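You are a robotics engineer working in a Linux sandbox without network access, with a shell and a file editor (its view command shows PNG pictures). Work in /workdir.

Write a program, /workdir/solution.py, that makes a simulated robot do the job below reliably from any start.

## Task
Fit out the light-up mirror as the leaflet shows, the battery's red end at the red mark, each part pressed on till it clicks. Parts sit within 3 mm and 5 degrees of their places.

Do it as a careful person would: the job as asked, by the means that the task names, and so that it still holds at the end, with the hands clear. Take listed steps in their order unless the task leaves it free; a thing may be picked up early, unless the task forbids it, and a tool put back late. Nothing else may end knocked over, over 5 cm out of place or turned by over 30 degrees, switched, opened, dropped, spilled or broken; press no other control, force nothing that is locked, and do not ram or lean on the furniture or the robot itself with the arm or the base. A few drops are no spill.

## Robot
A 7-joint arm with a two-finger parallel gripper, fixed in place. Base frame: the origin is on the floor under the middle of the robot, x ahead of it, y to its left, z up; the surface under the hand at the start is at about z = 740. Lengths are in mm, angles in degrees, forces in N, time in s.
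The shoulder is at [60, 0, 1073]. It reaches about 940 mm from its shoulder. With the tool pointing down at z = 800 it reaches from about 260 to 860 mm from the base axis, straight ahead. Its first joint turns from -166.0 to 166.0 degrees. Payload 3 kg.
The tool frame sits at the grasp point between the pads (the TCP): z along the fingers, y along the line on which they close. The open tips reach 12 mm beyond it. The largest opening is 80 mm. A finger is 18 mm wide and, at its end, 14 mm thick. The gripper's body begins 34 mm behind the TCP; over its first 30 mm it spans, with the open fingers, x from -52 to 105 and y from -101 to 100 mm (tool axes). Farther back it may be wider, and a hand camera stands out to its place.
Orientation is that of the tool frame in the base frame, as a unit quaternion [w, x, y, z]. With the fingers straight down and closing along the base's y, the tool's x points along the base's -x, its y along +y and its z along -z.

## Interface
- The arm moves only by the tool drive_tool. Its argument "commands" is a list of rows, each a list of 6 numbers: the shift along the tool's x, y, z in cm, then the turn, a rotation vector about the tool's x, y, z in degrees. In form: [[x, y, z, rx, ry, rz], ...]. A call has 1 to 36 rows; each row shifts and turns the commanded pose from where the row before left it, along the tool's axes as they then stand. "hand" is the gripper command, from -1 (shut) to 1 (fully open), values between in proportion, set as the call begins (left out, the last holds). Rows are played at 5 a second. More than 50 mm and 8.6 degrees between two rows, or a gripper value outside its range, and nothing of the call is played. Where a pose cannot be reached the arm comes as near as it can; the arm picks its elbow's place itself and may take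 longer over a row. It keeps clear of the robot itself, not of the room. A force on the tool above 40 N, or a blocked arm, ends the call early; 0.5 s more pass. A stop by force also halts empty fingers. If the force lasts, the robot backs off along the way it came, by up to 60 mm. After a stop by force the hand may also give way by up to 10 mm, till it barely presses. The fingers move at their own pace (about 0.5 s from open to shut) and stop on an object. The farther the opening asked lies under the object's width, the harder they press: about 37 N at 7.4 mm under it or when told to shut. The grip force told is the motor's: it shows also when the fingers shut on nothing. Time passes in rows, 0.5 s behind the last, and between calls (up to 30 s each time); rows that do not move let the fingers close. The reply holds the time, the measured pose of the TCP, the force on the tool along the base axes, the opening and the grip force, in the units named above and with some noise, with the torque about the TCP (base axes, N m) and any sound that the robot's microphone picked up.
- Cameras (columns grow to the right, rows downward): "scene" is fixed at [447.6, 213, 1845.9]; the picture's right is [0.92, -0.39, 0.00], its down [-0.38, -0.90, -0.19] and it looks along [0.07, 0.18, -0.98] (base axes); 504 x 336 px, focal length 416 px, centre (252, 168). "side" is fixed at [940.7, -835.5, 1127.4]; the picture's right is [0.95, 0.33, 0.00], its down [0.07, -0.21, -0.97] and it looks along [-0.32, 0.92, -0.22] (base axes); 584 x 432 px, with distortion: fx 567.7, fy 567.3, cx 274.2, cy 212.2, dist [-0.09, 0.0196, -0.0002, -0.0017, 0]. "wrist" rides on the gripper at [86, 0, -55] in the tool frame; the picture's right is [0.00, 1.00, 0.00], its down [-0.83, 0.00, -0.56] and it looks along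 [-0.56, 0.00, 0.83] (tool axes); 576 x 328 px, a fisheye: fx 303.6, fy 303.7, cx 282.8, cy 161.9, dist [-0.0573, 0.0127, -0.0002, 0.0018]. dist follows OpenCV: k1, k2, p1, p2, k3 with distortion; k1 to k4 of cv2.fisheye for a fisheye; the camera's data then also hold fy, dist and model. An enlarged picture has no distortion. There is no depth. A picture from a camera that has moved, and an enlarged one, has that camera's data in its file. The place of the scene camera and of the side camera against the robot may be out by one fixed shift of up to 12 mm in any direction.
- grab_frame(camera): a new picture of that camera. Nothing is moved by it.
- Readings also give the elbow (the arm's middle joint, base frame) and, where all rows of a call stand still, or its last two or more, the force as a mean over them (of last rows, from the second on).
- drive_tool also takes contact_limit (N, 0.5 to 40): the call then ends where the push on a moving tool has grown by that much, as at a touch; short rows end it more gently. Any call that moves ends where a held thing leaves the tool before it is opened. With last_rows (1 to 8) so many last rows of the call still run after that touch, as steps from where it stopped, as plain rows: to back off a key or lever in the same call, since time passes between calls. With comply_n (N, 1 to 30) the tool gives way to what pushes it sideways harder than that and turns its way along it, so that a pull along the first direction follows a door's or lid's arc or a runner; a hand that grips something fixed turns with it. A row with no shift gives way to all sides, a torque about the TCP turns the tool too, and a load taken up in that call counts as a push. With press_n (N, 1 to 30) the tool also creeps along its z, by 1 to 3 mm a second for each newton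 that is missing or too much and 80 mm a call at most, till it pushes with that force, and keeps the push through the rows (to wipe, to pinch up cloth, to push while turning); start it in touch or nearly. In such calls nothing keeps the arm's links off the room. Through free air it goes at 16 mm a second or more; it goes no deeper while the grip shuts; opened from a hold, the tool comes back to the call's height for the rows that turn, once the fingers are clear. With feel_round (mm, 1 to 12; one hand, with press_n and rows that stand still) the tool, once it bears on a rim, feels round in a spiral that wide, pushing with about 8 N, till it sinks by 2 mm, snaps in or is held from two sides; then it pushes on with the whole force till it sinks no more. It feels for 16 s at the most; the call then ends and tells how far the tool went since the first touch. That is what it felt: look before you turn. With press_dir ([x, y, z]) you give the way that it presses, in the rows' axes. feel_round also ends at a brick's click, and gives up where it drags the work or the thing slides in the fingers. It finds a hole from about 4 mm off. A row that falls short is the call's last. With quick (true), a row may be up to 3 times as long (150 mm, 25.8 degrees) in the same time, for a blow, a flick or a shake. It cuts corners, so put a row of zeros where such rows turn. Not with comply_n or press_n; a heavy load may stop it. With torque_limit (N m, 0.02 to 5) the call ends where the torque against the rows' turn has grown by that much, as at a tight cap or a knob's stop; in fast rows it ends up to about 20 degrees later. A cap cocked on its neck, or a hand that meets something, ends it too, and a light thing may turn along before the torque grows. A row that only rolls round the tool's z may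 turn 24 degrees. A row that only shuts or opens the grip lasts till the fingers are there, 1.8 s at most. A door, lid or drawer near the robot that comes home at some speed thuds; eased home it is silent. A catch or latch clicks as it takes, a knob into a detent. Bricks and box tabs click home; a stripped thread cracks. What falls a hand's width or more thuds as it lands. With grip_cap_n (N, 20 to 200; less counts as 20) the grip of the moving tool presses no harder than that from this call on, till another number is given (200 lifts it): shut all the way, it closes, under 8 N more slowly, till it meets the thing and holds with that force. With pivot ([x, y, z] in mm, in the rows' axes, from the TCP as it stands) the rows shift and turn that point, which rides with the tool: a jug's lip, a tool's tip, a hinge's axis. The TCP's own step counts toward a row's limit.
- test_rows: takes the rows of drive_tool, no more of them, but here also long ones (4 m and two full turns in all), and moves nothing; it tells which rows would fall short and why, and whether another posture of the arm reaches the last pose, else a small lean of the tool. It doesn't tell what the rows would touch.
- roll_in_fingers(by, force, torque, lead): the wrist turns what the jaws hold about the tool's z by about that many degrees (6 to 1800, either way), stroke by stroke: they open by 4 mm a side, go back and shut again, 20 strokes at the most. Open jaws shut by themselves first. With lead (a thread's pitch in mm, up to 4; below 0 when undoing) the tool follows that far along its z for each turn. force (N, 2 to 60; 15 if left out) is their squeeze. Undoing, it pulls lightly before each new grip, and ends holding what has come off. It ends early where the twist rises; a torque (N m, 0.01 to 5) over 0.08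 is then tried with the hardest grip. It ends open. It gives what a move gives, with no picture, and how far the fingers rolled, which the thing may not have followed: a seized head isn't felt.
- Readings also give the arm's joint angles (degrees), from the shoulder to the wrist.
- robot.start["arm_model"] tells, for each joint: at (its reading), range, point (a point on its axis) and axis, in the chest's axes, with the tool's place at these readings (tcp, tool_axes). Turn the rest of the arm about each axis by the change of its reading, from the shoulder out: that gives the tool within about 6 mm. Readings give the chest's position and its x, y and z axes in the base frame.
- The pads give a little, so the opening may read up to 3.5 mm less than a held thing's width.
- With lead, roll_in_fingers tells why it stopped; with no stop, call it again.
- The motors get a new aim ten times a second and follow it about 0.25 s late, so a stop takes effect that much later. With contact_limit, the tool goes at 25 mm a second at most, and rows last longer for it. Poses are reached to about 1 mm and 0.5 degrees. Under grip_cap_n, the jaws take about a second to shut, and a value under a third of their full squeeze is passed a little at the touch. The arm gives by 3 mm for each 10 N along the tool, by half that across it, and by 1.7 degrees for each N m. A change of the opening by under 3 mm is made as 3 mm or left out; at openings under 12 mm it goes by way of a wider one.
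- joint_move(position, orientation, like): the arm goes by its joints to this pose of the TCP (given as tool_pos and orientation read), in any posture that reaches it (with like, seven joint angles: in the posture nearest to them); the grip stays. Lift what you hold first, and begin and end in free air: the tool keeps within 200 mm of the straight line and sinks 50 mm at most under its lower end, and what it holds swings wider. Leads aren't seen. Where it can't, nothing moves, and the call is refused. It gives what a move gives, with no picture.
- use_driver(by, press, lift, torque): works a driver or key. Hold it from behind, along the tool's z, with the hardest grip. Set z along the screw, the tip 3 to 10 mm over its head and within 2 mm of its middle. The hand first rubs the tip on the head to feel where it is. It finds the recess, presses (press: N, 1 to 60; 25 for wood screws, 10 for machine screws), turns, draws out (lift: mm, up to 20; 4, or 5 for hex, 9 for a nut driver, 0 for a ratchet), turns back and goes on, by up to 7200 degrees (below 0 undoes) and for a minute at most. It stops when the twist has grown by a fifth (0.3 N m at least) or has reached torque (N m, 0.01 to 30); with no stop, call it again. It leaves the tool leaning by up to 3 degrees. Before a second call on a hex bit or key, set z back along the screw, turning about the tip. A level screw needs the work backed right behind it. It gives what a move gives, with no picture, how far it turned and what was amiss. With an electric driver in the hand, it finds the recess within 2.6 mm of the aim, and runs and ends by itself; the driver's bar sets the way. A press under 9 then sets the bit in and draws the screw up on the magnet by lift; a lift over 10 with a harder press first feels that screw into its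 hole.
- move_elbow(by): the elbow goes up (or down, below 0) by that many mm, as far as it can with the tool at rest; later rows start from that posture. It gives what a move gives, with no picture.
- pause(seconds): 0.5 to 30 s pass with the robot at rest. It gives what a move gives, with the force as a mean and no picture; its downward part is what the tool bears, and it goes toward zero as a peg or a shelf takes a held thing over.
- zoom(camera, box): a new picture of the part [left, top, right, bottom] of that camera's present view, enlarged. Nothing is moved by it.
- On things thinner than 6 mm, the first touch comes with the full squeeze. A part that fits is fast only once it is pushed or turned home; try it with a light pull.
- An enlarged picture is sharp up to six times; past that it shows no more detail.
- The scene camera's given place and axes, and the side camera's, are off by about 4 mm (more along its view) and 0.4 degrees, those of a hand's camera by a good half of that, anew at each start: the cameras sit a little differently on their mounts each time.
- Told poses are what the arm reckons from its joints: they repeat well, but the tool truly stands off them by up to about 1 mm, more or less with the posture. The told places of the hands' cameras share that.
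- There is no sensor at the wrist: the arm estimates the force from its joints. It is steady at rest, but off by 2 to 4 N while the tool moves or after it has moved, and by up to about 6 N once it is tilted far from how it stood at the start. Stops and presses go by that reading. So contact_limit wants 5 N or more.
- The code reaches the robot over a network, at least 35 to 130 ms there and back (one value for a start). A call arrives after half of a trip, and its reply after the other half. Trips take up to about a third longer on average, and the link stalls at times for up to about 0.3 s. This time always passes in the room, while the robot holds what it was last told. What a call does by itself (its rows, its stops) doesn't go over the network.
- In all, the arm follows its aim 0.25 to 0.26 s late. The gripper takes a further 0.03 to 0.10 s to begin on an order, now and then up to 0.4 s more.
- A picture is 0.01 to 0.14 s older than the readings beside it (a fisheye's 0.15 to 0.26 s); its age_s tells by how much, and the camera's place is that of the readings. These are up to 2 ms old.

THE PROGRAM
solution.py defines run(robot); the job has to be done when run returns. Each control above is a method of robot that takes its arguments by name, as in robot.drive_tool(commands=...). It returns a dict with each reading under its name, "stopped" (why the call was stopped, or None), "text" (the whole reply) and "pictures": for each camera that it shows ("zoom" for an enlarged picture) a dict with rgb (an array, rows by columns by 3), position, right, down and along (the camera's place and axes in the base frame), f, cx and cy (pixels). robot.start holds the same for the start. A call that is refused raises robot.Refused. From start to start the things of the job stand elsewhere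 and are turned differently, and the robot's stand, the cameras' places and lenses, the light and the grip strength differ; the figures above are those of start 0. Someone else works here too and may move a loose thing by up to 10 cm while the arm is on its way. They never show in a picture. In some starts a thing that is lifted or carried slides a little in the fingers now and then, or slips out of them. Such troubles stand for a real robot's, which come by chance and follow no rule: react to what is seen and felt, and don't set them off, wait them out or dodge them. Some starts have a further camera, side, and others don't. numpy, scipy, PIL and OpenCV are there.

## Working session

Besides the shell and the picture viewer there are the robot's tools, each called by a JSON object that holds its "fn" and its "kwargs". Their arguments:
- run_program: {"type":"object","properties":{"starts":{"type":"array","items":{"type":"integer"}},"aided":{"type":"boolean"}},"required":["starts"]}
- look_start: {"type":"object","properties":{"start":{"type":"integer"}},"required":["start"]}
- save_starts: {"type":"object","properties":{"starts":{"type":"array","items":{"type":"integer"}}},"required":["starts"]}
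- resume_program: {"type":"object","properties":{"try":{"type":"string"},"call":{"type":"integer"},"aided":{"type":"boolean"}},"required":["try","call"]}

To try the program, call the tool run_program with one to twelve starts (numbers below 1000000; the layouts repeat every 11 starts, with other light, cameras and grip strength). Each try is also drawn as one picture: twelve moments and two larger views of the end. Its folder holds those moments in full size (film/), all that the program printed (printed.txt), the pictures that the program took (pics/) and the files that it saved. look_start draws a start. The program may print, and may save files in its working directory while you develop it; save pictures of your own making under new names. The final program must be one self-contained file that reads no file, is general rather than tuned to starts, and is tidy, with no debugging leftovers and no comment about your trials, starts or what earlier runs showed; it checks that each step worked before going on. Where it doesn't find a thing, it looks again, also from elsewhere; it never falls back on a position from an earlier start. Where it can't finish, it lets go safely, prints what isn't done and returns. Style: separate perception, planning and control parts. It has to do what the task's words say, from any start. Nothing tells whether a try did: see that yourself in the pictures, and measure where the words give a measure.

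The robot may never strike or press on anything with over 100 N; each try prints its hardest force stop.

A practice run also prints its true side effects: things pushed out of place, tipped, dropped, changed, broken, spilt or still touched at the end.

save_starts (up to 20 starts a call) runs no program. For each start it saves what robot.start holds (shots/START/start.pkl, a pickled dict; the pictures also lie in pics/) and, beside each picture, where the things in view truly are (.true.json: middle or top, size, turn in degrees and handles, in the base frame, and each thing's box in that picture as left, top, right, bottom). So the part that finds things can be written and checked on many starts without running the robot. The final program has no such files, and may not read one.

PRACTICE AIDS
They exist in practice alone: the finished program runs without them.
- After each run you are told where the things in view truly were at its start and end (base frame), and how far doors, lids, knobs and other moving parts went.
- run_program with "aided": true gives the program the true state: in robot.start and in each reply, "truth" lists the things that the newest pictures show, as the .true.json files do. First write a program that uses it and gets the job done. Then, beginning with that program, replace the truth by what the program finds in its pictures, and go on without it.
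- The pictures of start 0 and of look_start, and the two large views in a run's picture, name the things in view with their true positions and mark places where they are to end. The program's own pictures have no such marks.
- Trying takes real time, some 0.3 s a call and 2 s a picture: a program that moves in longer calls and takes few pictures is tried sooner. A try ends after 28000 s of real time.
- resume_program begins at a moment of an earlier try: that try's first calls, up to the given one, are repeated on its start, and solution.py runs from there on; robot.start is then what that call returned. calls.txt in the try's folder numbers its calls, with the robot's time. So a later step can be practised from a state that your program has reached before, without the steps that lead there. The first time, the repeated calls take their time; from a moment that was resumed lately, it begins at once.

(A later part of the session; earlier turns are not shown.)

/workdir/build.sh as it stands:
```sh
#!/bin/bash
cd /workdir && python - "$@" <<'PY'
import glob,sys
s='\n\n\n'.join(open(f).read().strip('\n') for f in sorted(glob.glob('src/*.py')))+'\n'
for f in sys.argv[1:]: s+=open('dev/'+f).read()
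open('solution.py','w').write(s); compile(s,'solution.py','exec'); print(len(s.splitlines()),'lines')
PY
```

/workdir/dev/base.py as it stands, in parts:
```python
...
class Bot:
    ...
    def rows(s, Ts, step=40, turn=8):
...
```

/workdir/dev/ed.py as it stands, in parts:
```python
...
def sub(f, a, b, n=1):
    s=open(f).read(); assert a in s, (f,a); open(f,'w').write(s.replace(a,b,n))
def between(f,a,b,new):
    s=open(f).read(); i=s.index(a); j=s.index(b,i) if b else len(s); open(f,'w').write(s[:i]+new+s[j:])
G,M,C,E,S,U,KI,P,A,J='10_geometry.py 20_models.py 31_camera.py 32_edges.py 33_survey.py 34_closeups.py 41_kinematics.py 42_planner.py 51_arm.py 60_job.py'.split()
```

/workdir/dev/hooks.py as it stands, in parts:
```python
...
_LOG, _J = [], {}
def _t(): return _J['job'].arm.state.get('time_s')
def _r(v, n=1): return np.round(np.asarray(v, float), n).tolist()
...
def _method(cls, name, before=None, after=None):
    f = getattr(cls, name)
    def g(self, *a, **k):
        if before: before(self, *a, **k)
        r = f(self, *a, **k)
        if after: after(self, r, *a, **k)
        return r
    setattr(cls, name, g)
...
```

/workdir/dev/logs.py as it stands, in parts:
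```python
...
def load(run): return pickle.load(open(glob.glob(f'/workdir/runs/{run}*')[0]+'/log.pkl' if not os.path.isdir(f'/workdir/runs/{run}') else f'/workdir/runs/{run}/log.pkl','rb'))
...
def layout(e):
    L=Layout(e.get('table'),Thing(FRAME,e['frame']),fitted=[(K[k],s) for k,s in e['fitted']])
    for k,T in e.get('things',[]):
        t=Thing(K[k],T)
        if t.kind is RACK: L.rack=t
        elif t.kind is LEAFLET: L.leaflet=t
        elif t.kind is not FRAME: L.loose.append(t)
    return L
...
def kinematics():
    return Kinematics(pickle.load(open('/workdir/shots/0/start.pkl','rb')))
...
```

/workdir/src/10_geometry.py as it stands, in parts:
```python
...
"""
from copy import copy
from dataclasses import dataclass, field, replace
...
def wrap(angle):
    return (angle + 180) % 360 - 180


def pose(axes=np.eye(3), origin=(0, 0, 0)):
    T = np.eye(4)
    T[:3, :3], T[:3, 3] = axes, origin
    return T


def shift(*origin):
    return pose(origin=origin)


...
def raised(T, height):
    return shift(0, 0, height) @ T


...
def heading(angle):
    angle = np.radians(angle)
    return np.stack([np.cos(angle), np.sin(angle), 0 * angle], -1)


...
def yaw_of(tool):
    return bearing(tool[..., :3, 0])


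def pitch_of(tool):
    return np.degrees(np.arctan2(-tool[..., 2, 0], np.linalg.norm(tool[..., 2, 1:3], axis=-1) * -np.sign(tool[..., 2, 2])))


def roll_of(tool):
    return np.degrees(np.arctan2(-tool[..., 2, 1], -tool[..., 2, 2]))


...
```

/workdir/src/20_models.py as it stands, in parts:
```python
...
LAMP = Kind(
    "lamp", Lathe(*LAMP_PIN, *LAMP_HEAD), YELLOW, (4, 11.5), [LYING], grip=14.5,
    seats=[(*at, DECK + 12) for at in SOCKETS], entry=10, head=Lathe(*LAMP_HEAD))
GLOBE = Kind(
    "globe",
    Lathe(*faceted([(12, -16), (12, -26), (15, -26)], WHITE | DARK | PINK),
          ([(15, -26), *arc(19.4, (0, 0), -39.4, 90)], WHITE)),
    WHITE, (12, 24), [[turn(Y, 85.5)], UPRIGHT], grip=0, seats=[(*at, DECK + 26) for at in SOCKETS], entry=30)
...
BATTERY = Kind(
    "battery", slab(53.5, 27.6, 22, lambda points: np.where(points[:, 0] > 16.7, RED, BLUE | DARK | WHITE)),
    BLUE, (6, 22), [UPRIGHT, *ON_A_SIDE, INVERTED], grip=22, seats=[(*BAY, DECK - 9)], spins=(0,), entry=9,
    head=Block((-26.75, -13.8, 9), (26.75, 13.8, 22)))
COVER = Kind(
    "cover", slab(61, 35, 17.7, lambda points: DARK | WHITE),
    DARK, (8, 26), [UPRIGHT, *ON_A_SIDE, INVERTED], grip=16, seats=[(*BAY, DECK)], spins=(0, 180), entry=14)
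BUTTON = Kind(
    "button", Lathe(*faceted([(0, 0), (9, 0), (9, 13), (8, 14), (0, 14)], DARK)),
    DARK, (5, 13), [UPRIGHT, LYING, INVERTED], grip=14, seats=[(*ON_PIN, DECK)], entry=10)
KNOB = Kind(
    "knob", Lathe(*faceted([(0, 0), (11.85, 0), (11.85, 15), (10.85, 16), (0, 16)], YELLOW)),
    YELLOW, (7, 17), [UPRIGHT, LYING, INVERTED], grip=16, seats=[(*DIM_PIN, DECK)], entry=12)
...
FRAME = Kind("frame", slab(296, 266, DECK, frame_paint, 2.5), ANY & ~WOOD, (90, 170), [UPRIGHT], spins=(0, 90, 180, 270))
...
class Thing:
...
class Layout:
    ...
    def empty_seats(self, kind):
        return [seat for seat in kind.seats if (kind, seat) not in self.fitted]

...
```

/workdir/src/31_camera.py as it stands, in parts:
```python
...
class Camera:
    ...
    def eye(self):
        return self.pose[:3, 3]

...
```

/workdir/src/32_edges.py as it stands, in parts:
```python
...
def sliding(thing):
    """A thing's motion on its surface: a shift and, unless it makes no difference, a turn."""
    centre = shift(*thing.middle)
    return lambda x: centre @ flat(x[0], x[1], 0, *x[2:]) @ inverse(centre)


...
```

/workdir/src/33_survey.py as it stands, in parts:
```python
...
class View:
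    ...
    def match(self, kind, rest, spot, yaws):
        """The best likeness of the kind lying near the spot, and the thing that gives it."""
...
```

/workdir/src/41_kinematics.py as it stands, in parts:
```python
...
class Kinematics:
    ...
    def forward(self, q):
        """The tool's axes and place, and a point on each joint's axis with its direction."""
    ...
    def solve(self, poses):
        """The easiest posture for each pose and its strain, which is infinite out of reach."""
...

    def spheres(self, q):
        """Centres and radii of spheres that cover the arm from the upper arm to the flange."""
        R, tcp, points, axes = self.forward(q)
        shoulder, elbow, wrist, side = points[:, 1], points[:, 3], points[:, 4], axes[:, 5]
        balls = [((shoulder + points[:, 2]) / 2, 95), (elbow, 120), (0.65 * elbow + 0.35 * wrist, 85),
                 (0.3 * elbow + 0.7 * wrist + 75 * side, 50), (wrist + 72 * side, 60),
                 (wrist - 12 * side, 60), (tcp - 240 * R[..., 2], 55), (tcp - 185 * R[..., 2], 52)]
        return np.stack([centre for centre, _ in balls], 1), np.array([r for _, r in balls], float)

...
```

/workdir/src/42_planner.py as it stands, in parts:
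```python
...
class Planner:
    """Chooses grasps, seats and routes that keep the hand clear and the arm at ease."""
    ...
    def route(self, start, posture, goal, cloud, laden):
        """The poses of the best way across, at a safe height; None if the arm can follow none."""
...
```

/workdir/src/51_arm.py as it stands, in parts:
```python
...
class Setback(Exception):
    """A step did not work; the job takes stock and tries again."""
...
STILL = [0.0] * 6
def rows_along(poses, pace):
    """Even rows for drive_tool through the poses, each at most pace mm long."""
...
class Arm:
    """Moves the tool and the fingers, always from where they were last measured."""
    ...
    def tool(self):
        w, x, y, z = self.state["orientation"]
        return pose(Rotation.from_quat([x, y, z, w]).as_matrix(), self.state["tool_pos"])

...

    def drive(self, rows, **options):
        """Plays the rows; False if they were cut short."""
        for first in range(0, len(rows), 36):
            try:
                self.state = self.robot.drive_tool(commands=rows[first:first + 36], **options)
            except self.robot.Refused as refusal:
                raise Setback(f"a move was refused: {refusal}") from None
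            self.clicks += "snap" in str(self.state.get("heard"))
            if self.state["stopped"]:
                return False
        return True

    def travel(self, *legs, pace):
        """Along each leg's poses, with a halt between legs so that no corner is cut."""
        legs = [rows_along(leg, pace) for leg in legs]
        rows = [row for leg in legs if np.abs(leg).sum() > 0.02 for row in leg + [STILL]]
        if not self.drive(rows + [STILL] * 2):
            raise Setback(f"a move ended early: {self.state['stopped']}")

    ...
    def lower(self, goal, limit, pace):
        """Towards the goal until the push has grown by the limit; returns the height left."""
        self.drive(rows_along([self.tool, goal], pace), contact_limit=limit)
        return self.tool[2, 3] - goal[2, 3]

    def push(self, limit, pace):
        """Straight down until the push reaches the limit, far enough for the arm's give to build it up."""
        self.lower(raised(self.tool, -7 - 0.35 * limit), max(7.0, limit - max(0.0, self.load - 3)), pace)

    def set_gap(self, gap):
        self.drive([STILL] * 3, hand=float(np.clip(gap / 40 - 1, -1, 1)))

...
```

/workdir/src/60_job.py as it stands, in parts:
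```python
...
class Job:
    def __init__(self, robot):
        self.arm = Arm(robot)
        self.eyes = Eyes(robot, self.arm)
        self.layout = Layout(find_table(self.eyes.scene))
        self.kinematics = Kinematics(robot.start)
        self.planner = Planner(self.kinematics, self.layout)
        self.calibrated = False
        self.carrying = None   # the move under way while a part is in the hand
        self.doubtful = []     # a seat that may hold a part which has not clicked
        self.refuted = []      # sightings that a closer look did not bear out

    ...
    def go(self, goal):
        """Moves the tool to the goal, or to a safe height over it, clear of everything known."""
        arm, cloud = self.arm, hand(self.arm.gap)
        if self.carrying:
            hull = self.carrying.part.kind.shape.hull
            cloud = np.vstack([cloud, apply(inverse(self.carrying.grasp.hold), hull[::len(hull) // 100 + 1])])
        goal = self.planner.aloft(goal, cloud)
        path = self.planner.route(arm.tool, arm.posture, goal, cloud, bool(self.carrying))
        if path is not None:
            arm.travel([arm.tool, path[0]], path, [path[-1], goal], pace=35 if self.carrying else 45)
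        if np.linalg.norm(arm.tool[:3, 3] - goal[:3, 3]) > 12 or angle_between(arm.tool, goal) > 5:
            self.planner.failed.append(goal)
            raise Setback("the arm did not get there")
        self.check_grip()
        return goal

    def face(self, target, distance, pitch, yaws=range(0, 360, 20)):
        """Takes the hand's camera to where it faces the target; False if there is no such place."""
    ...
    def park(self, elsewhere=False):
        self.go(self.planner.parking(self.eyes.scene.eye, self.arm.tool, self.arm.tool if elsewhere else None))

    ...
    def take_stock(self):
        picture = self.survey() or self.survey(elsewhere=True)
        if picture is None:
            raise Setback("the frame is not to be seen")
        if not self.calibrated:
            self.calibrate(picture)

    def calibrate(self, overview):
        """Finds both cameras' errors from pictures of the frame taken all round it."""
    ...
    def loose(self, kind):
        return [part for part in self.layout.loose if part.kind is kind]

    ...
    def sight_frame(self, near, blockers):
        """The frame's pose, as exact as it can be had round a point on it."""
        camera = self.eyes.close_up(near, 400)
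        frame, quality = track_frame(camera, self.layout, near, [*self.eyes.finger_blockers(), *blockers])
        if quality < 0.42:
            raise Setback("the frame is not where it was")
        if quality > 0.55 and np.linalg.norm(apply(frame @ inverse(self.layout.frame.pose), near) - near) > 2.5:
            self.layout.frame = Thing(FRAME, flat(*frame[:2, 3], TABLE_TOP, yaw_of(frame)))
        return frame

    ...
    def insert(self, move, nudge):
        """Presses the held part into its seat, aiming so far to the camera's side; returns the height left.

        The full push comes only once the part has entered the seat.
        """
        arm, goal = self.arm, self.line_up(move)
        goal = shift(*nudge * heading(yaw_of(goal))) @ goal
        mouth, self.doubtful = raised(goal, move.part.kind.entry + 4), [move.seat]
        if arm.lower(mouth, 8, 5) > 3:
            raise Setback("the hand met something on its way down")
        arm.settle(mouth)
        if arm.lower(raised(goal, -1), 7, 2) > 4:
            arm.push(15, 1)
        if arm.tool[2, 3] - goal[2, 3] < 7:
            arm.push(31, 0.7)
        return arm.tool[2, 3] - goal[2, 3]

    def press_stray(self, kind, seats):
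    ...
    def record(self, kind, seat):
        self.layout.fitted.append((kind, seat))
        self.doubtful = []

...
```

```bash
cd /workdir/runs && python - <<'E'
import re,glob,numpy as np
for run in sorted(glob.glob('02[12]*')):
    kind=None; out=[]; 
    for l in open(run+'/printed.txt'):
        m=re.match(r't\d+ pick (\w+)',l)
        if m: kind=m.group(1)
        m=re.match(r"\s+\{'contact_limit': 7\} (\[.*?\]) F (\[.*?\])",l)
        if m and kind=='lamp':
            v=eval(m.group(1))
            if abs(v[0])<10: out.append('%s%+.1f,%+.1f'%('*' if v[2]>4 else '',v[0],v[1]))
    print(run[4:], ' '.join(out))
E
awk '/t69 pick lamp/{k=1} /t307/{k=0} k' 022_start7/printed.txt | grep -E "contact_limit': (7|1)|pick|lamp:" | cut -c1-110; sed -n 1,12p 022_start7/calls.txt | cut -c1-200
```

```text
start0 +0.3,-0.6 +0.4,+0.1 +0.1,+0.1 +0.5,+0.0 +0.3,-0.0 +0.4,-0.3 +0.4,-0.2 +0.7,-0.1
start1 +0.2,+0.2 -0.1,+0.3 +0.3,+0.0 +0.5,+0.0 +0.6,+0.4 +0.9,+0.0 +0.7,+0.1 -0.1,+0.2
start2 +0.1,+0.3 +0.3,+0.5 +0.1,+0.1 +0.7,-0.2 +0.8,+0.1 -0.1,+0.6 +0.4,-0.3 +0.6,+0.1
start3 *+0.6,-0.2 -0.0,+0.4 *+1.1,-0.3 +0.0,+0.1 +0.3,-0.1 +0.3,-0.0 +0.6,+0.1 +0.4,+0.5
start4 +0.2,+0.4 +0.5,+0.2 +0.9,+0.3 +0.2,+0.3 -0.1,+0.6 +0.4,-0.2 +0.4,+0.5 +0.6,-0.2
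start5 +1.0,+0.0 +0.2,+0.1 +0.5,+0.2 +0.2,-0.0 +0.8,-0.5 +0.4,-0.1 +0.3,+0.3 +0.5,+0.5
start10 +0.2,-0.3 +0.5,-0.2 -0.0,-0.0 +0.4,+0.2 +0.3,-0.1 -0.1,+0.1 +0.6,-0.1 +0.6,-0.1
start13 -0.4,-0.2 -0.1,-0.2 +0.6,+0.3 +0.1,-0.2 *+0.3,-0.1 +0.2,-0.0 +0.4,+0.2 +0.4,+0.1
start16 +0.0,-0.4 +0.7,-0.4 +0.4,-0.1 -0.2,+0.6 -0.2,+0.1 *+0.4,+0.1 +0.0,-0.3 +0.1,+0.0
start22 +0.1,-0.0 *-0.0,+0.4 +0.5,+0.4 +0.4,-0.2 +0.3,-0.2 +0.2,+0.3 -0.0,-0.1 +0.7,+0.6 +0.3,+0.4
start6 +0.3,+0.0 +0.5,-0.2 +0.3,+0.2 +0.2,-0.2 +0.3,+0.7 *+0.6,+0.4 *+0.4,-0.1 *+0.8,-0.1 *-0.9,+0.3 +0.3,+0.3 -0.1,-0.5
start7 *+1.0,-0.1 *+0.2,-0.2 +1.0,-0.4 *+1.2,+0.0 *+1.2,+0.5 +1.8,-0.3 +0.1,-0.1 *-0.0,-0.6 +0.4,+0.5 *+0.1,-0.1 +0.5,-0.3 +0.3,+0.3
start8 *+0.5,+0.5 +0.2,-0.4 +0.8,-0.2 +0.3,-0.5 +0.9,+0.1 +1.0,-0.1 +0.3,+0.0 +0.2,+0.3 +0.6,+0.1
start9 +0.6,-0.0 +0.5,+0.3 +0.6,+0.3 +0.4,+0.1 *-0.2,+0.1 *+0.2,-0.3 +0.5,+0.1 +0.2,-0.3 +0.7,-0.3
t69 pick lamp [501.0, -551.0] pitch -50 gap 29 cost 2.0 -> (-116, -46, 38.0)
     {'contact_limit': 7} [1.0, -0.1, 8.3] F [-1.3, 2.3, 0.2] gap 14.0  stop
     {'contact_limit': 15.0} [-0.0, -0.4, 9.2] F [-0.3, 2.0, 3.1] gap 14.4  stop
     {'contact_limit': 7} [0.2, -0.2, 9.2] F [0.1, 0.6, 1.5] gap 14.0  stop
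     {'contact_limit': 15.0} [0.3, -0.3, 9.0] F [-0.7, 0.7, 3.3] gap 14.4  stop
     {'contact_limit': 7} [1.0, -0.4, 1.5] F [-4.4, -1.5, 5.5] gap 14.0  
t136 pick lamp [710.0, -198.0] pitch -0 gap 29 cost 3.5 -> [503.0, -548.0]
t170 pick lamp [500.0, -548.0] pitch -50 gap 29 cost 1.6 -> (116, 27, 38.0)
     {'contact_limit': 7} [1.2, 0.0, 8.3] F [0.1, -1.7, -0.3] gap 14.4  stop
     {'contact_limit': 15.0} [1.0, -0.1, 8.3] F [0.2, -1.6, 0.0] gap 14.4  stop
     {'contact_limit': 7} [1.2, 0.5, 8.6] F [-1.3, -1.6, -0.1] gap 14.4  stop
     {'contact_limit': 15.0} [1.3, 0.6, 8.2] F [-1.5, -3.5, 0.3] gap 14.4  stop
     {'contact_limit': 7} [1.8, -0.3, 1.7] F [0.2, -0.9, -0.6] gap 14.4  stop
t238 pick lamp [512.0, -160.0] pitch -50 gap 29 cost 3.2 -> (-116, 27, 38.0)
     {'contact_limit': 7} [0.1, -0.1, 1.1] F [0.5, -2.8, 5.0] gap 14.4  
t280 pick lamp [462.0, -215.0] pitch -15 gap 29 cost 4.0 -> [502.0, -549.0]
1 0.8 s drive_tool
2 5.0 s drive_tool
3 5.0 s grab_frame
4 5.1 s zoom
5 5.2 s zoom
6 5.3 s zoom
7 5.4 s zoom
8 5.5 s zoom
9 5.6 s zoom
10 5.7 s zoom
11 5.8 s zoom
12 5.9 s zoom
```

```bash
cd /workdir/dev && cat ed.py && python - <<'E'
from ed import *
between(P,'    def paths(self, start, goal):','    def route(self',
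'''    def paths(self, start, goal):
        """Ways between two poses: straight or round the robot, turning either way and sooner or later."""
        f, ends = np.linspace(0, 1, 25), np.array([start, goal])
        places, yaws, pitches, rolls = ends[:, :3, 3], yaw_of(ends), pitch_of(ends), roll_of(ends)
        azimuths, radii = self.kinematics.azimuth(places), self.kinematics.radius(places)
        swings = [swing for swing in wrap(yaws[1] - yaws[0]) + np.array([0, -360, 360]) if abs(swing) < 420]
        early, late, paths = (2 * f).clip(0, 1), (2 * f - 1).clip(0, 1), []
        for moved, turned in ((f, f), (early, late), (late, early)):
            straight = places[0] + np.outer(moved, places[1] - places[0])
            azimuth, radius = (np.interp(moved, [0, 1], pair) for pair in (azimuths, radii))
            curved = np.c_[(self.kinematics.shoulder + radius[:, None] * heading(azimuth))[:, :2], straight[:, 2]]
            tilts = np.interp(turned, [0, 1], pitches), np.interp(turned, [0, 0.25, 0.75, 1], np.insert(pitches, 1, [0, 0]))
            paths += [tool_pose(line, yaws[0] + turned * swing, tilt, np.interp(turned, [0, 1], rolls))
                      for line in (straight, curved) for swing in swings for tilt in tilts]
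        return np.array(paths)

''')
between(G,'def tool_pose(','def yaw_of(',
'''def tool_pose(origin, yaw, pitch=0.0, roll=0.0):
    """Fingers down; the camera's side faces yaw, pitch lowers that side, roll lowers one finger."""
    angles = np.stack(np.broadcast_arrays(yaw, pitch, roll + 180), -1)
    T = np.tile(np.eye(4), (*angles.shape[:-1], 1, 1))
    T[..., :3, :3], T[..., :3, 3] = Rotation.from_euler("ZYX", angles, degrees=True).as_matrix(), origin
    return T


''')
E
cat > t19.py <<'E'
from logs import *
import time
for run,i in [('022_start13',58),('022_start16',36),('022_start9',79),('022_start9',84)]:
    g=load(run); e=g[i]; L=layout(e); L.clutter=e['clutter']; Pl=Planner(kinematics(),L)
    t=time.time(); r=Pl.route(*e['args']); print(run,i,r is not None,round(time.time()-t,2))
E
python t19.py
```

```text
import os; os.chdir('/workdir/src')
def sub(f, a, b, n=1):
    s=open(f).read(); assert a in s, (f,a); open(f,'w').write(s.replace(a,b,n))
def between(f,a,b,new):
    s=open(f).read(); i=s.index(a); j=s.index(b,i) if b else len(s); open(f,'w').write(s[:i]+new+s[j:])
G,M,C,E,S,U,KI,P,A,J='10_geometry.py 20_models.py 31_camera.py 32_edges.py 33_survey.py 34_closeups.py 41_kinematics.py 42_planner.py 51_arm.py 60_job.py'.split()
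022_start13 58 True 0.16
022_start16 36 False 0.15
022_start9 79 True 0.19
022_start9 84 False 0.19
```

```bash
cd /workdir/dev && python - <<'E'
from ed import *
sub(KI,'''    def spheres(self, q):''','''    def sag(self, q, tool):
        """How much lower the elbow is than in the easiest posture for the tool's pose."""
        elbows = self.forward(np.array([self.solve([tool])[0][0], q]))[2][:, 3]
        return elbows[0, 2] - elbows[1, 2]

    def spheres(self, q):''')
between(A,'    def drive(self','    def travel(',
'''    def command(self, control, **arguments):
        """Calls one of the robot's controls; False if it was cut short."""
        try:
            self.state = control(**arguments)
        except self.robot.Refused as refusal:
            raise Setback(f"a move was refused: {refusal}") from None
        self.clicks += "snap" in str(self.state.get("heard"))
        return not self.state["stopped"]

    def drive(self, rows, **options):
        return all(self.command(self.robot.drive_tool, commands=rows[first:first + 36], **options)
                   for first in range(0, len(rows), 36))

    def raise_elbow(self, height):
        with suppress(Setback):
            self.command(self.robot.move_elbow, by=float(height))

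''')
sub(A,'''    def set_gap(self''','''    def rub(self, limit):
        """Down in small circles, so that a part caught on the rim of its seat slips in."""
        f = np.linspace(0, 1, 33)[:, None]
        steps = 1.5 * np.minimum(1, 8 * np.minimum(f, 1 - f)) * heading(810 * f[:, 0]) - (4 * f ** 0.5 + f) * Z
        self.drive(rows_along([shift(*step) @ self.tool for step in steps], 1), contact_limit=limit)

    def set_gap(self''')
sub(G,'from copy import copy','from contextlib import suppress\nfrom copy import copy')
sub(J,'''            raise Setback("the arm did not get there")
''','''            raise Setback("the arm did not get there")
        sag = self.kinematics.sag(arm.posture, goal)
        if sag > 40:
            arm.raise_elbow(sag)
''')
sub(J,'''            arm.push(15, 1)
        if arm.tool''','''            arm.push(15, 1)
        if arm.tool[2, 3] - goal[2, 3] > 6:
            arm.rub(20)
            arm.lower(raised(goal, -1), 12, 1)
        if arm.tool''')
sub(J,'''        self.calibrated = False
''','''        self.calibrated = False
        self.surveyed = False  # whether the frame has been looked for afresh since the last part went on
''')
sub(J,'''        if quality < 0.42:
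            raise Setback("the frame is not where it was")''','''        if quality < (0.42 if self.surveyed else 0.65):
            raise Setback("the frame is not where it was")''')
sub(J,'''        if not self.calibrated:
            self.calibrate(picture)
''','''        if not self.calibrated:
            self.calibrate(picture)
        self.surveyed = True
''')
sub(J,'''        self.layout.fitted.append((kind, seat))
        self.doubtful = []''','''        self.layout.fitted.append((kind, seat))
        self.doubtful, self.surveyed = [], False''')
E
cat >> hooks.py <<'E'
_method(Arm, 'raise_elbow', before=lambda self, h: _J.update(e0=(self.state['elbow'][2], self.tool, self.state['joint angles'])), after=lambda self, r, h: print('  ELBOW', round(h), 'rose', round(self.state['elbow'][2] - _J['e0'][0]), 'tool', _r(self.tool[:3, 3] - _J['e0'][1][:3, 3]), _r(_J['e0'][2], 0), _r(self.state['joint angles'], 0), self.state['stopped'] or ''))
_method(Arm, 'rub', before=lambda self, *a: print('  RUB'))
E
grep -h " frame " ../runs/02[12]*/printed.txt | grep -o "q0\.[0-9]*" | sort | head -5; grep -n "t69 \|t466" ../runs/022_start7/printed.txt; grep -n -m3 -A0 " 5[5-9]\.[0-9] s" ../runs/022_start7/calls.txt; awk '$2>535 && $2<556' ../runs/022_start16/calls.txt | head -30
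```

```text
q0.66
q0.67
q0.67
q0.68
q0.68
14:t69 pick lamp [501.0, -551.0] pitch -50 gap 29 cost 2.0 -> (-116, -46, 38.0)
33:33 55.4 s drive_tool
34:34 59.9 s drive_tool
246 537.2 s drive_tool
247 538.7 s drive_tool
248 540.2 s drive_tool
249 542.1 s drive_tool
250 548.4 s drive_tool
251 548.5 s grab_frame
252 548.6 s zoom
253 548.8 s zoom
254 548.9 s zoom
255 549.1 s zoom
256 549.2 s zoom
257 549.4 s zoom
258 549.5 s zoom
259 549.7 s zoom
260 549.8 s zoom
```

```bash
cd /workdir/dev && cat > e10.py <<'E'

def run(robot):
    job = Job(robot)
    print(job.arm.state['joint angles'], job.kinematics.sag(job.arm.posture, job.arm.tool))
    for i in range(2):
        job.park()
        print(job.arm.state['joint angles'], job.kinematics.sag(job.arm.posture, job.arm.tool), job.arm.state['time_s'])
    print(job.arm.state['text'])
E
cd .. && ./build.sh hooks.py e10.py
```

```text
1918 lines
```

{"fn": "resume_program", "kwargs": {"try": "022_start16", "call": 251}}

```text
start 16: the program crashed; ended at 549 s after 0 calls; force stops 0; side effects: none; picture: runs/023_start16/film.png
truly, at the start (base frame, mm): mirror frame middle [461.0, 399.0, 759.0], turned -142.0 degrees; plug-in lamp middle [814.0, 137.0, 748.0], turned 6.0 degrees; frosted globe middle [74.0, 689.0, 758.0], turned 166.0 degrees; plug-in lamp middle [479.0, 17.0, 748.0], turned 13.0 degrees; frosted globe middle [265.0, 571.0, 758.0], turned -159.0 degrees; plug-in lamp middle [577.0, 159.0, 748.0], turned 31.0 degrees; frosted globe middle [212.0, 479.0, 758.0], turned -167.0 degrees; plug-in lamp middle [398.0, 121.0, 748.0], turned 13.0 degrees; frosted globe middle [156.0, 387.0, 758.0], turned 66.0 degrees; plug-in lamp middle [665.0, 18.0, 748.0], turned -32.0 degrees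; frosted globe middle [152.0, 611.0, 758.0], turned -29.0 degrees; plug-in lamp middle [570.0, -7.0, 748.0], turned 92.0 degrees; frosted globe middle [396.0, 754.0, 758.0], turned -114.0 degrees; plug-in lamp middle [530.0, 179.0, 748.0], turned 162.0 degrees; frosted globe middle [351.0, 600.0, 758.0], turned 34.0 degrees; plug-in lamp middle [498.0, 123.0, 748.0], turned 86.0 degrees
truly, at the end (base frame, mm): mirror frame middle [462.0, 399.0, 759.0], turned -142.0 degrees; plug-in lamp middle [814.0, 137.0, 748.0], turned 6.0 degrees; frosted globe middle [74.0, 689.0, 758.0], turned 166.0 degrees; plug-in lamp middle [570.0, 448.0, 782.0], turned 38.0 degrees; frosted globe middle [265.0, 571.0, 758.0], turned -159.0 degrees; plug-in lamp middle [342.0, 364.0, 782.0], turned 173.0 degrees; frosted globe middle [212.0, 479.0, 758.0], turned -167.0 degrees; plug-in lamp middle [525.0, 506.0, 782.0], turned -7.0 degrees; frosted globe middle [156.0, 387.0, 758.0], turned 66.0 degrees; plug-in lamp middle [702.0, 3.0, 748.0], turned 30.0 degrees; frosted globe middle [152.0, 611.0, 758.0], turned -29.0 degrees; plug-in lamp middle [431.0, 249.0, 782.0], turned 8.0 degrees; frosted globe middle [396.0, 754.0, 758.0], turned -114.0 degrees; plug-in lamp middle [386.0, 306.0, 782.0], turned -37.0 degrees; frosted globe middle [351.0, 600.0, 758.0], turned 34.0 degrees; plug-in lamp middle [615.0, 390.0, 782.0], turned 5.0 degrees
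Traceback (most recent call last):
  File "solution.py", line 1913, in run
    job = Job(robot)
  File "solution.py", line 1876, in g
    r = f(self, *a, **k)
  File "solution.py", line 1513, in __init__
    self.eyes = Eyes(robot, self.arm)
                ~~~~^^^^^^^^^^^^^^^^^
  File "solution.py", line 1475, in __init__
    self.scene, self.lens = (Camera(robot.start["pictures"][name]) for name in ("scene", "wrist"))
    ^^^^^^^^^^^^^^^^^^^^^
  File "solution.py", line 1475, in <genexpr>
    self.scene, self.lens = (Camera(robot.start["pictures"][name]) for name in ("scene", "wrist"))
                                    ~~~~~~~~~~~~~~~~~~~~~~~^^^^^^
KeyError: 'wrist'
```

{"fn": "resume_program", "kwargs": {"try": "022_start16", "call": 249}}

```text
start 16: the program crashed; ended at 542 s after 0 calls; force stops 0; side effects: none; picture: runs/024_start16/film.png
truly, at the start (base frame, mm): mirror frame middle [461.0, 399.0, 759.0], turned -142.0 degrees; plug-in lamp middle [814.0, 137.0, 748.0], turned 6.0 degrees; frosted globe middle [74.0, 689.0, 758.0], turned 166.0 degrees; plug-in lamp middle [479.0, 17.0, 748.0], turned 13.0 degrees; frosted globe middle [265.0, 571.0, 758.0], turned -159.0 degrees; plug-in lamp middle [577.0, 159.0, 748.0], turned 31.0 degrees; frosted globe middle [212.0, 479.0, 758.0], turned -167.0 degrees; plug-in lamp middle [398.0, 121.0, 748.0], turned 13.0 degrees; frosted globe middle [156.0, 387.0, 758.0], turned 66.0 degrees; plug-in lamp middle [665.0, 18.0, 748.0], turned -32.0 degrees; frosted globe middle [152.0, 611.0, 758.0], turned -29.0 degrees; plug-in lamp middle [570.0, -7.0, 748.0], turned 92.0 degrees; frosted globe middle [396.0, 754.0, 758.0], turned -114.0 degrees; plug-in lamp middle [530.0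, 179.0, 748.0], turned 162.0 degrees; frosted globe middle [351.0, 600.0, 758.0], turned 34.0 degrees; plug-in lamp middle [498.0, 123.0, 748.0], turned 86.0 degrees
truly, at the end (base frame, mm): mirror frame middle [462.0, 399.0, 759.0], turned -142.0 degrees; plug-in lamp middle [814.0, 137.0, 748.0], turned 6.0 degrees; frosted globe middle [74.0, 689.0, 758.0], turned 166.0 degrees; plug-in lamp middle [570.0, 448.0, 782.0], turned 38.0 degrees; frosted globe middle [265.0, 571.0, 758.0], turned -159.0 degrees; plug-in lamp middle [342.0, 364.0, 782.0], turned 173.0 degrees; frosted globe middle [212.0, 479.0, 758.0], turned -167.0 degrees; plug-in lamp middle [525.0, 506.0, 782.0], turned -7.0 degrees; frosted globe middle [156.0, 387.0, 758.0], turned 66.0 degrees; plug-in lamp middle [702.0, 3.0, 748.0], turned 30.0 degrees; frosted globe middle [152.0, 611.0, 758.0], turned -29.0 degrees; plug-in lamp middle [431.0, 249.0, 782.0], turned 8.0 degrees; frosted globe middle [396.0, 754.0, 758.0], turned -114.0 degrees; plug-in lamp middle [386.0, 306.0, 782.0], turned -37.0 degrees; frosted globe middle [351.0, 600.0, 758.0], turned 34.0 degrees; plug-in lamp middle [615.0, 390.0, 782.0], turned 5.0 degrees
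Traceback (most recent call last):
  File "solution.py", line 1913, in run
    job = Job(robot)
  File "solution.py", line 1876, in g
    r = f(self, *a, **k)
  File "solution.py", line 1513, in __init__
    self.eyes = Eyes(robot, self.arm)
                ~~~~^^^^^^^^^^^^^^^^^
  File "solution.py", line 1475, in __init__
    self.scene, self.lens = (Camera(robot.start["pictures"][name]) for name in ("scene", "wrist"))
    ^^^^^^^^^^^^^^^^^^^^^
  File "solution.py", line 1475, in <genexpr>
    self.scene, self.lens = (Camera(robot.start["pictures"][name]) for name in ("scene", "wrist"))
                                    ~~~~~~~~~~~~~~~~~~~~~~~^^^^^^
KeyError: 'scene'
```

```bash
cd /workdir/dev && python - <<'E'
s=open('e10.py').read().replace("    job = Job(robot)","    robot.start['pictures'] = {n: robot.grab_frame(camera=n)['pictures'][n] for n in ('scene', 'wrist')}\n    job = Job(robot)")
open('e10.py','w').write(s)
E
cd .. && ./build.sh hooks.py e10.py
```

```text
1919 lines
```

{"fn": "resume_program", "kwargs": {"try": "022_start16", "call": 249}}

```text
start 16: the program ran to its end; ended at 552 s after 5 calls; force stops 0; side effects: none; picture: runs/025_start16/film.png
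truly, at the start (base frame, mm): mirror frame middle [461.0, 399.0, 759.0], turned -142.0 degrees; plug-in lamp middle [814.0, 137.0, 748.0], turned 6.0 degrees; frosted globe middle [74.0, 689.0, 758.0], turned 166.0 degrees; plug-in lamp middle [479.0, 17.0, 748.0], turned 13.0 degrees; frosted globe middle [265.0, 571.0, 758.0], turned -159.0 degrees; plug-in lamp middle [577.0, 159.0, 748.0], turned 31.0 degrees; frosted globe middle [212.0, 479.0, 758.0], turned -167.0 degrees; plug-in lamp middle [398.0, 121.0, 748.0], turned 13.0 degrees; frosted globe middle [156.0, 387.0, 758.0], turned 66.0 degrees; plug-in lamp middle [665.0, 18.0, 748.0], turned -32.0 degrees; frosted globe middle [152.0, 611.0, 758.0], turned -29.0 degrees; plug-in lamp middle [570.0, -7.0, 748.0], turned 92.0 degrees; frosted globe middle [396.0, 754.0, 758.0], turned -114.0 degrees; plug-in lamp middle [530.0, 179.0, 748.0], turned 162.0 degrees; frosted globe middle [351.0, 600.0, 758.0], turned 34.0 degrees; plug-in lamp middle [498.0, 123.0, 748.0], turned 86.0 degrees
truly, at the end (base frame, mm): mirror frame middle [462.0, 399.0, 759.0], turned -142.0 degrees; plug-in lamp middle [814.0, 137.0, 748.0], turned 6.0 degrees; frosted globe middle [74.0, 689.0, 758.0], turned 166.0 degrees; frosted globe middle [265.0, 571.0, 758.0], turned -159.0 degrees; plug-in lamp middle [342.0, 364.0, 782.0], turned 173.0 degrees; frosted globe middle [212.0, 479.0, 758.0], turned -167.0 degrees; frosted globe middle [156.0, 387.0, 758.0], turned 66.0 degrees; plug-in lamp middle [702.0, 3.0, 748.0], turned 30.0 degrees; frosted globe middle [152.0, 611.0, 758.0], turned -29.0 degrees; plug-in lamp middle [431.0, 249.0, 782.0], turned 8.0 degrees; frosted globe middle [396.0, 754.0, 758.0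], turned -114.0 degrees; plug-in lamp middle [386.0, 306.0, 782.0], turned -37.0 degrees; frosted globe middle [351.0, 600.0, 758.0], turned 34.0 degrees; frosted globe middle [66.0, 510.0, 758.0], turned -132.0 degrees; battery middle [725.0, 359.0, 751.0], turned 131.0 degrees; battery cover middle [834.0, 236.0, 749.0], turned -92.0 degrees
[-130.9, -57.7, 122.4, 101.7, 59.1, 57.0, -153.8] 75.40885224173871
  ELBOW 176 rose 172 tool [0.1, 0.1, -0.3] [-88.0, -68.0, 67.0, 144.0, 59.0, 84.0, -1.0] [-34.0, -24.0, 23.0, 150.0, 12.0, 53.0, 36.0] 
[-33.5, -23.9, 23.3, 149.6, 11.5, 52.8, 36.0] 4.249587680166542 550.5
[-33.5, -24.0, 23.2, 149.6, 11.9, 53.2, 35.6] 4.243475686531383 552.1
time_s: 552.1
tool_pos: [453.4, -69.3, 1020.2]
orientation: [-0.001, 0.462, 0.887, 0.002]
wrist_force: [1.2, -1.9, -0.1]
mean force: [1.23, -1.78, -0.02]
moment: [0.22, 0.2, -0.14]
finger_gap: 40.6
grip_force: 0.1
joint angles: [-33.5, -24.0, 23.2, 149.6, 11.9, 53.2, 35.6]
elbow: [29.1, 59.9, 1393.1]
joints allow a turn about the tool's z of: [120.0, -300.0]
chest position: [0.0, -0.1, 1073.0]
chest axes: [[1.0, 0.0, 0.0], [0.0, 1.0, 0.0], [0.0, 0.0, 1.0]]
```

```bash
cd /workdir/dev && cat > inject.py <<'E'

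_rng = np.random.default_rng()
_travel = Arm.travel
def _dropping(self, *legs, pace):
    job = _J['job']
    if job.carrying and len(legs) == 3 and _J.pop('drop', False):
        rows = [row for leg in legs for row in rows_along(leg, pace) + [STILL]]
        k = int(_rng.integers(1, len(rows)))
        self.drive(rows[:k]); self.drive([STILL] * 2, hand=float(min(1, (self.gap + 5) / 40 - 1)))
        print('  INJECT drop', job.carrying.part.kind.name, _r(self.tool[:3, 3], 0))
        self.drive([STILL] * 4, hand=-1.0); self.drive(rows[k:] + [STILL] * 2)
    else:
        _travel(self, *legs, pace=pace)
Arm.travel = _dropping
def _arm_fault(self, r, m):
    kind = m.part.kind
    _J['drop'] = _rng.random() < (0.08 if kind in (LAMP, GLOBE) else 0.35) and _J.setdefault('n', {}).get(kind, 0) < (2 if kind in (LAMP, GLOBE) else 1)
    if _J['drop']: _J['n'][kind] = _J['n'].get(kind, 0) + 1
    elif m.seat and _rng.random() < 0.1:
        d = _rng.choice([6, 12, 25, 70]) * heading(_rng.choice([0, 90, 180, 270, _rng.uniform(0, 360)]) + yaw_of(self.layout.frame.pose))
        a = _rng.choice([0, 0, 3, -12])
        D = sliding(self.layout.frame)([d[0], d[1], a])
        self.layout.frame = Thing(FRAME, D @ self.layout.frame.pose); m.put = D @ m.put
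        print('  INJECT frame', _r(d), a)
_method(Job, 'pick', after=_arm_fault)
_read = read_layout
def read_layout(view, layout, refuted):
    r = _read(view, layout, refuted)
    hide = _J.setdefault('hide', _rng.choice([None, None, KNOB, BUTTON, BATTERY, COVER]))
    if hide and r and len(layout.empty_seats(GLOBE)) == 0 and not _J.get('swept'):
        layout.loose = [p for p in layout.loose if p.kind is not hide]; print('  INJECT hide', hide.name)
    return r
def _hide_now(self, kind):
    if kind is _J.get('hide') and not _J.get('swept'): self.layout.loose = [p for p in self.layout.loose if p.kind is not kind]
_method(Job, 'fit_one', before=_hide_now)
_method(Job, 'sweep', before=lambda self, k: print('  SWEEP', k.name, _t()), after=lambda self, r, k: (_J.update(swept=True), print('  SWEPT', [_r(p.middle) for p in self.loose(k)], _t())))
E
cd .. && ./build.sh hooks.py inject.py
```

```text
1946 lines
```

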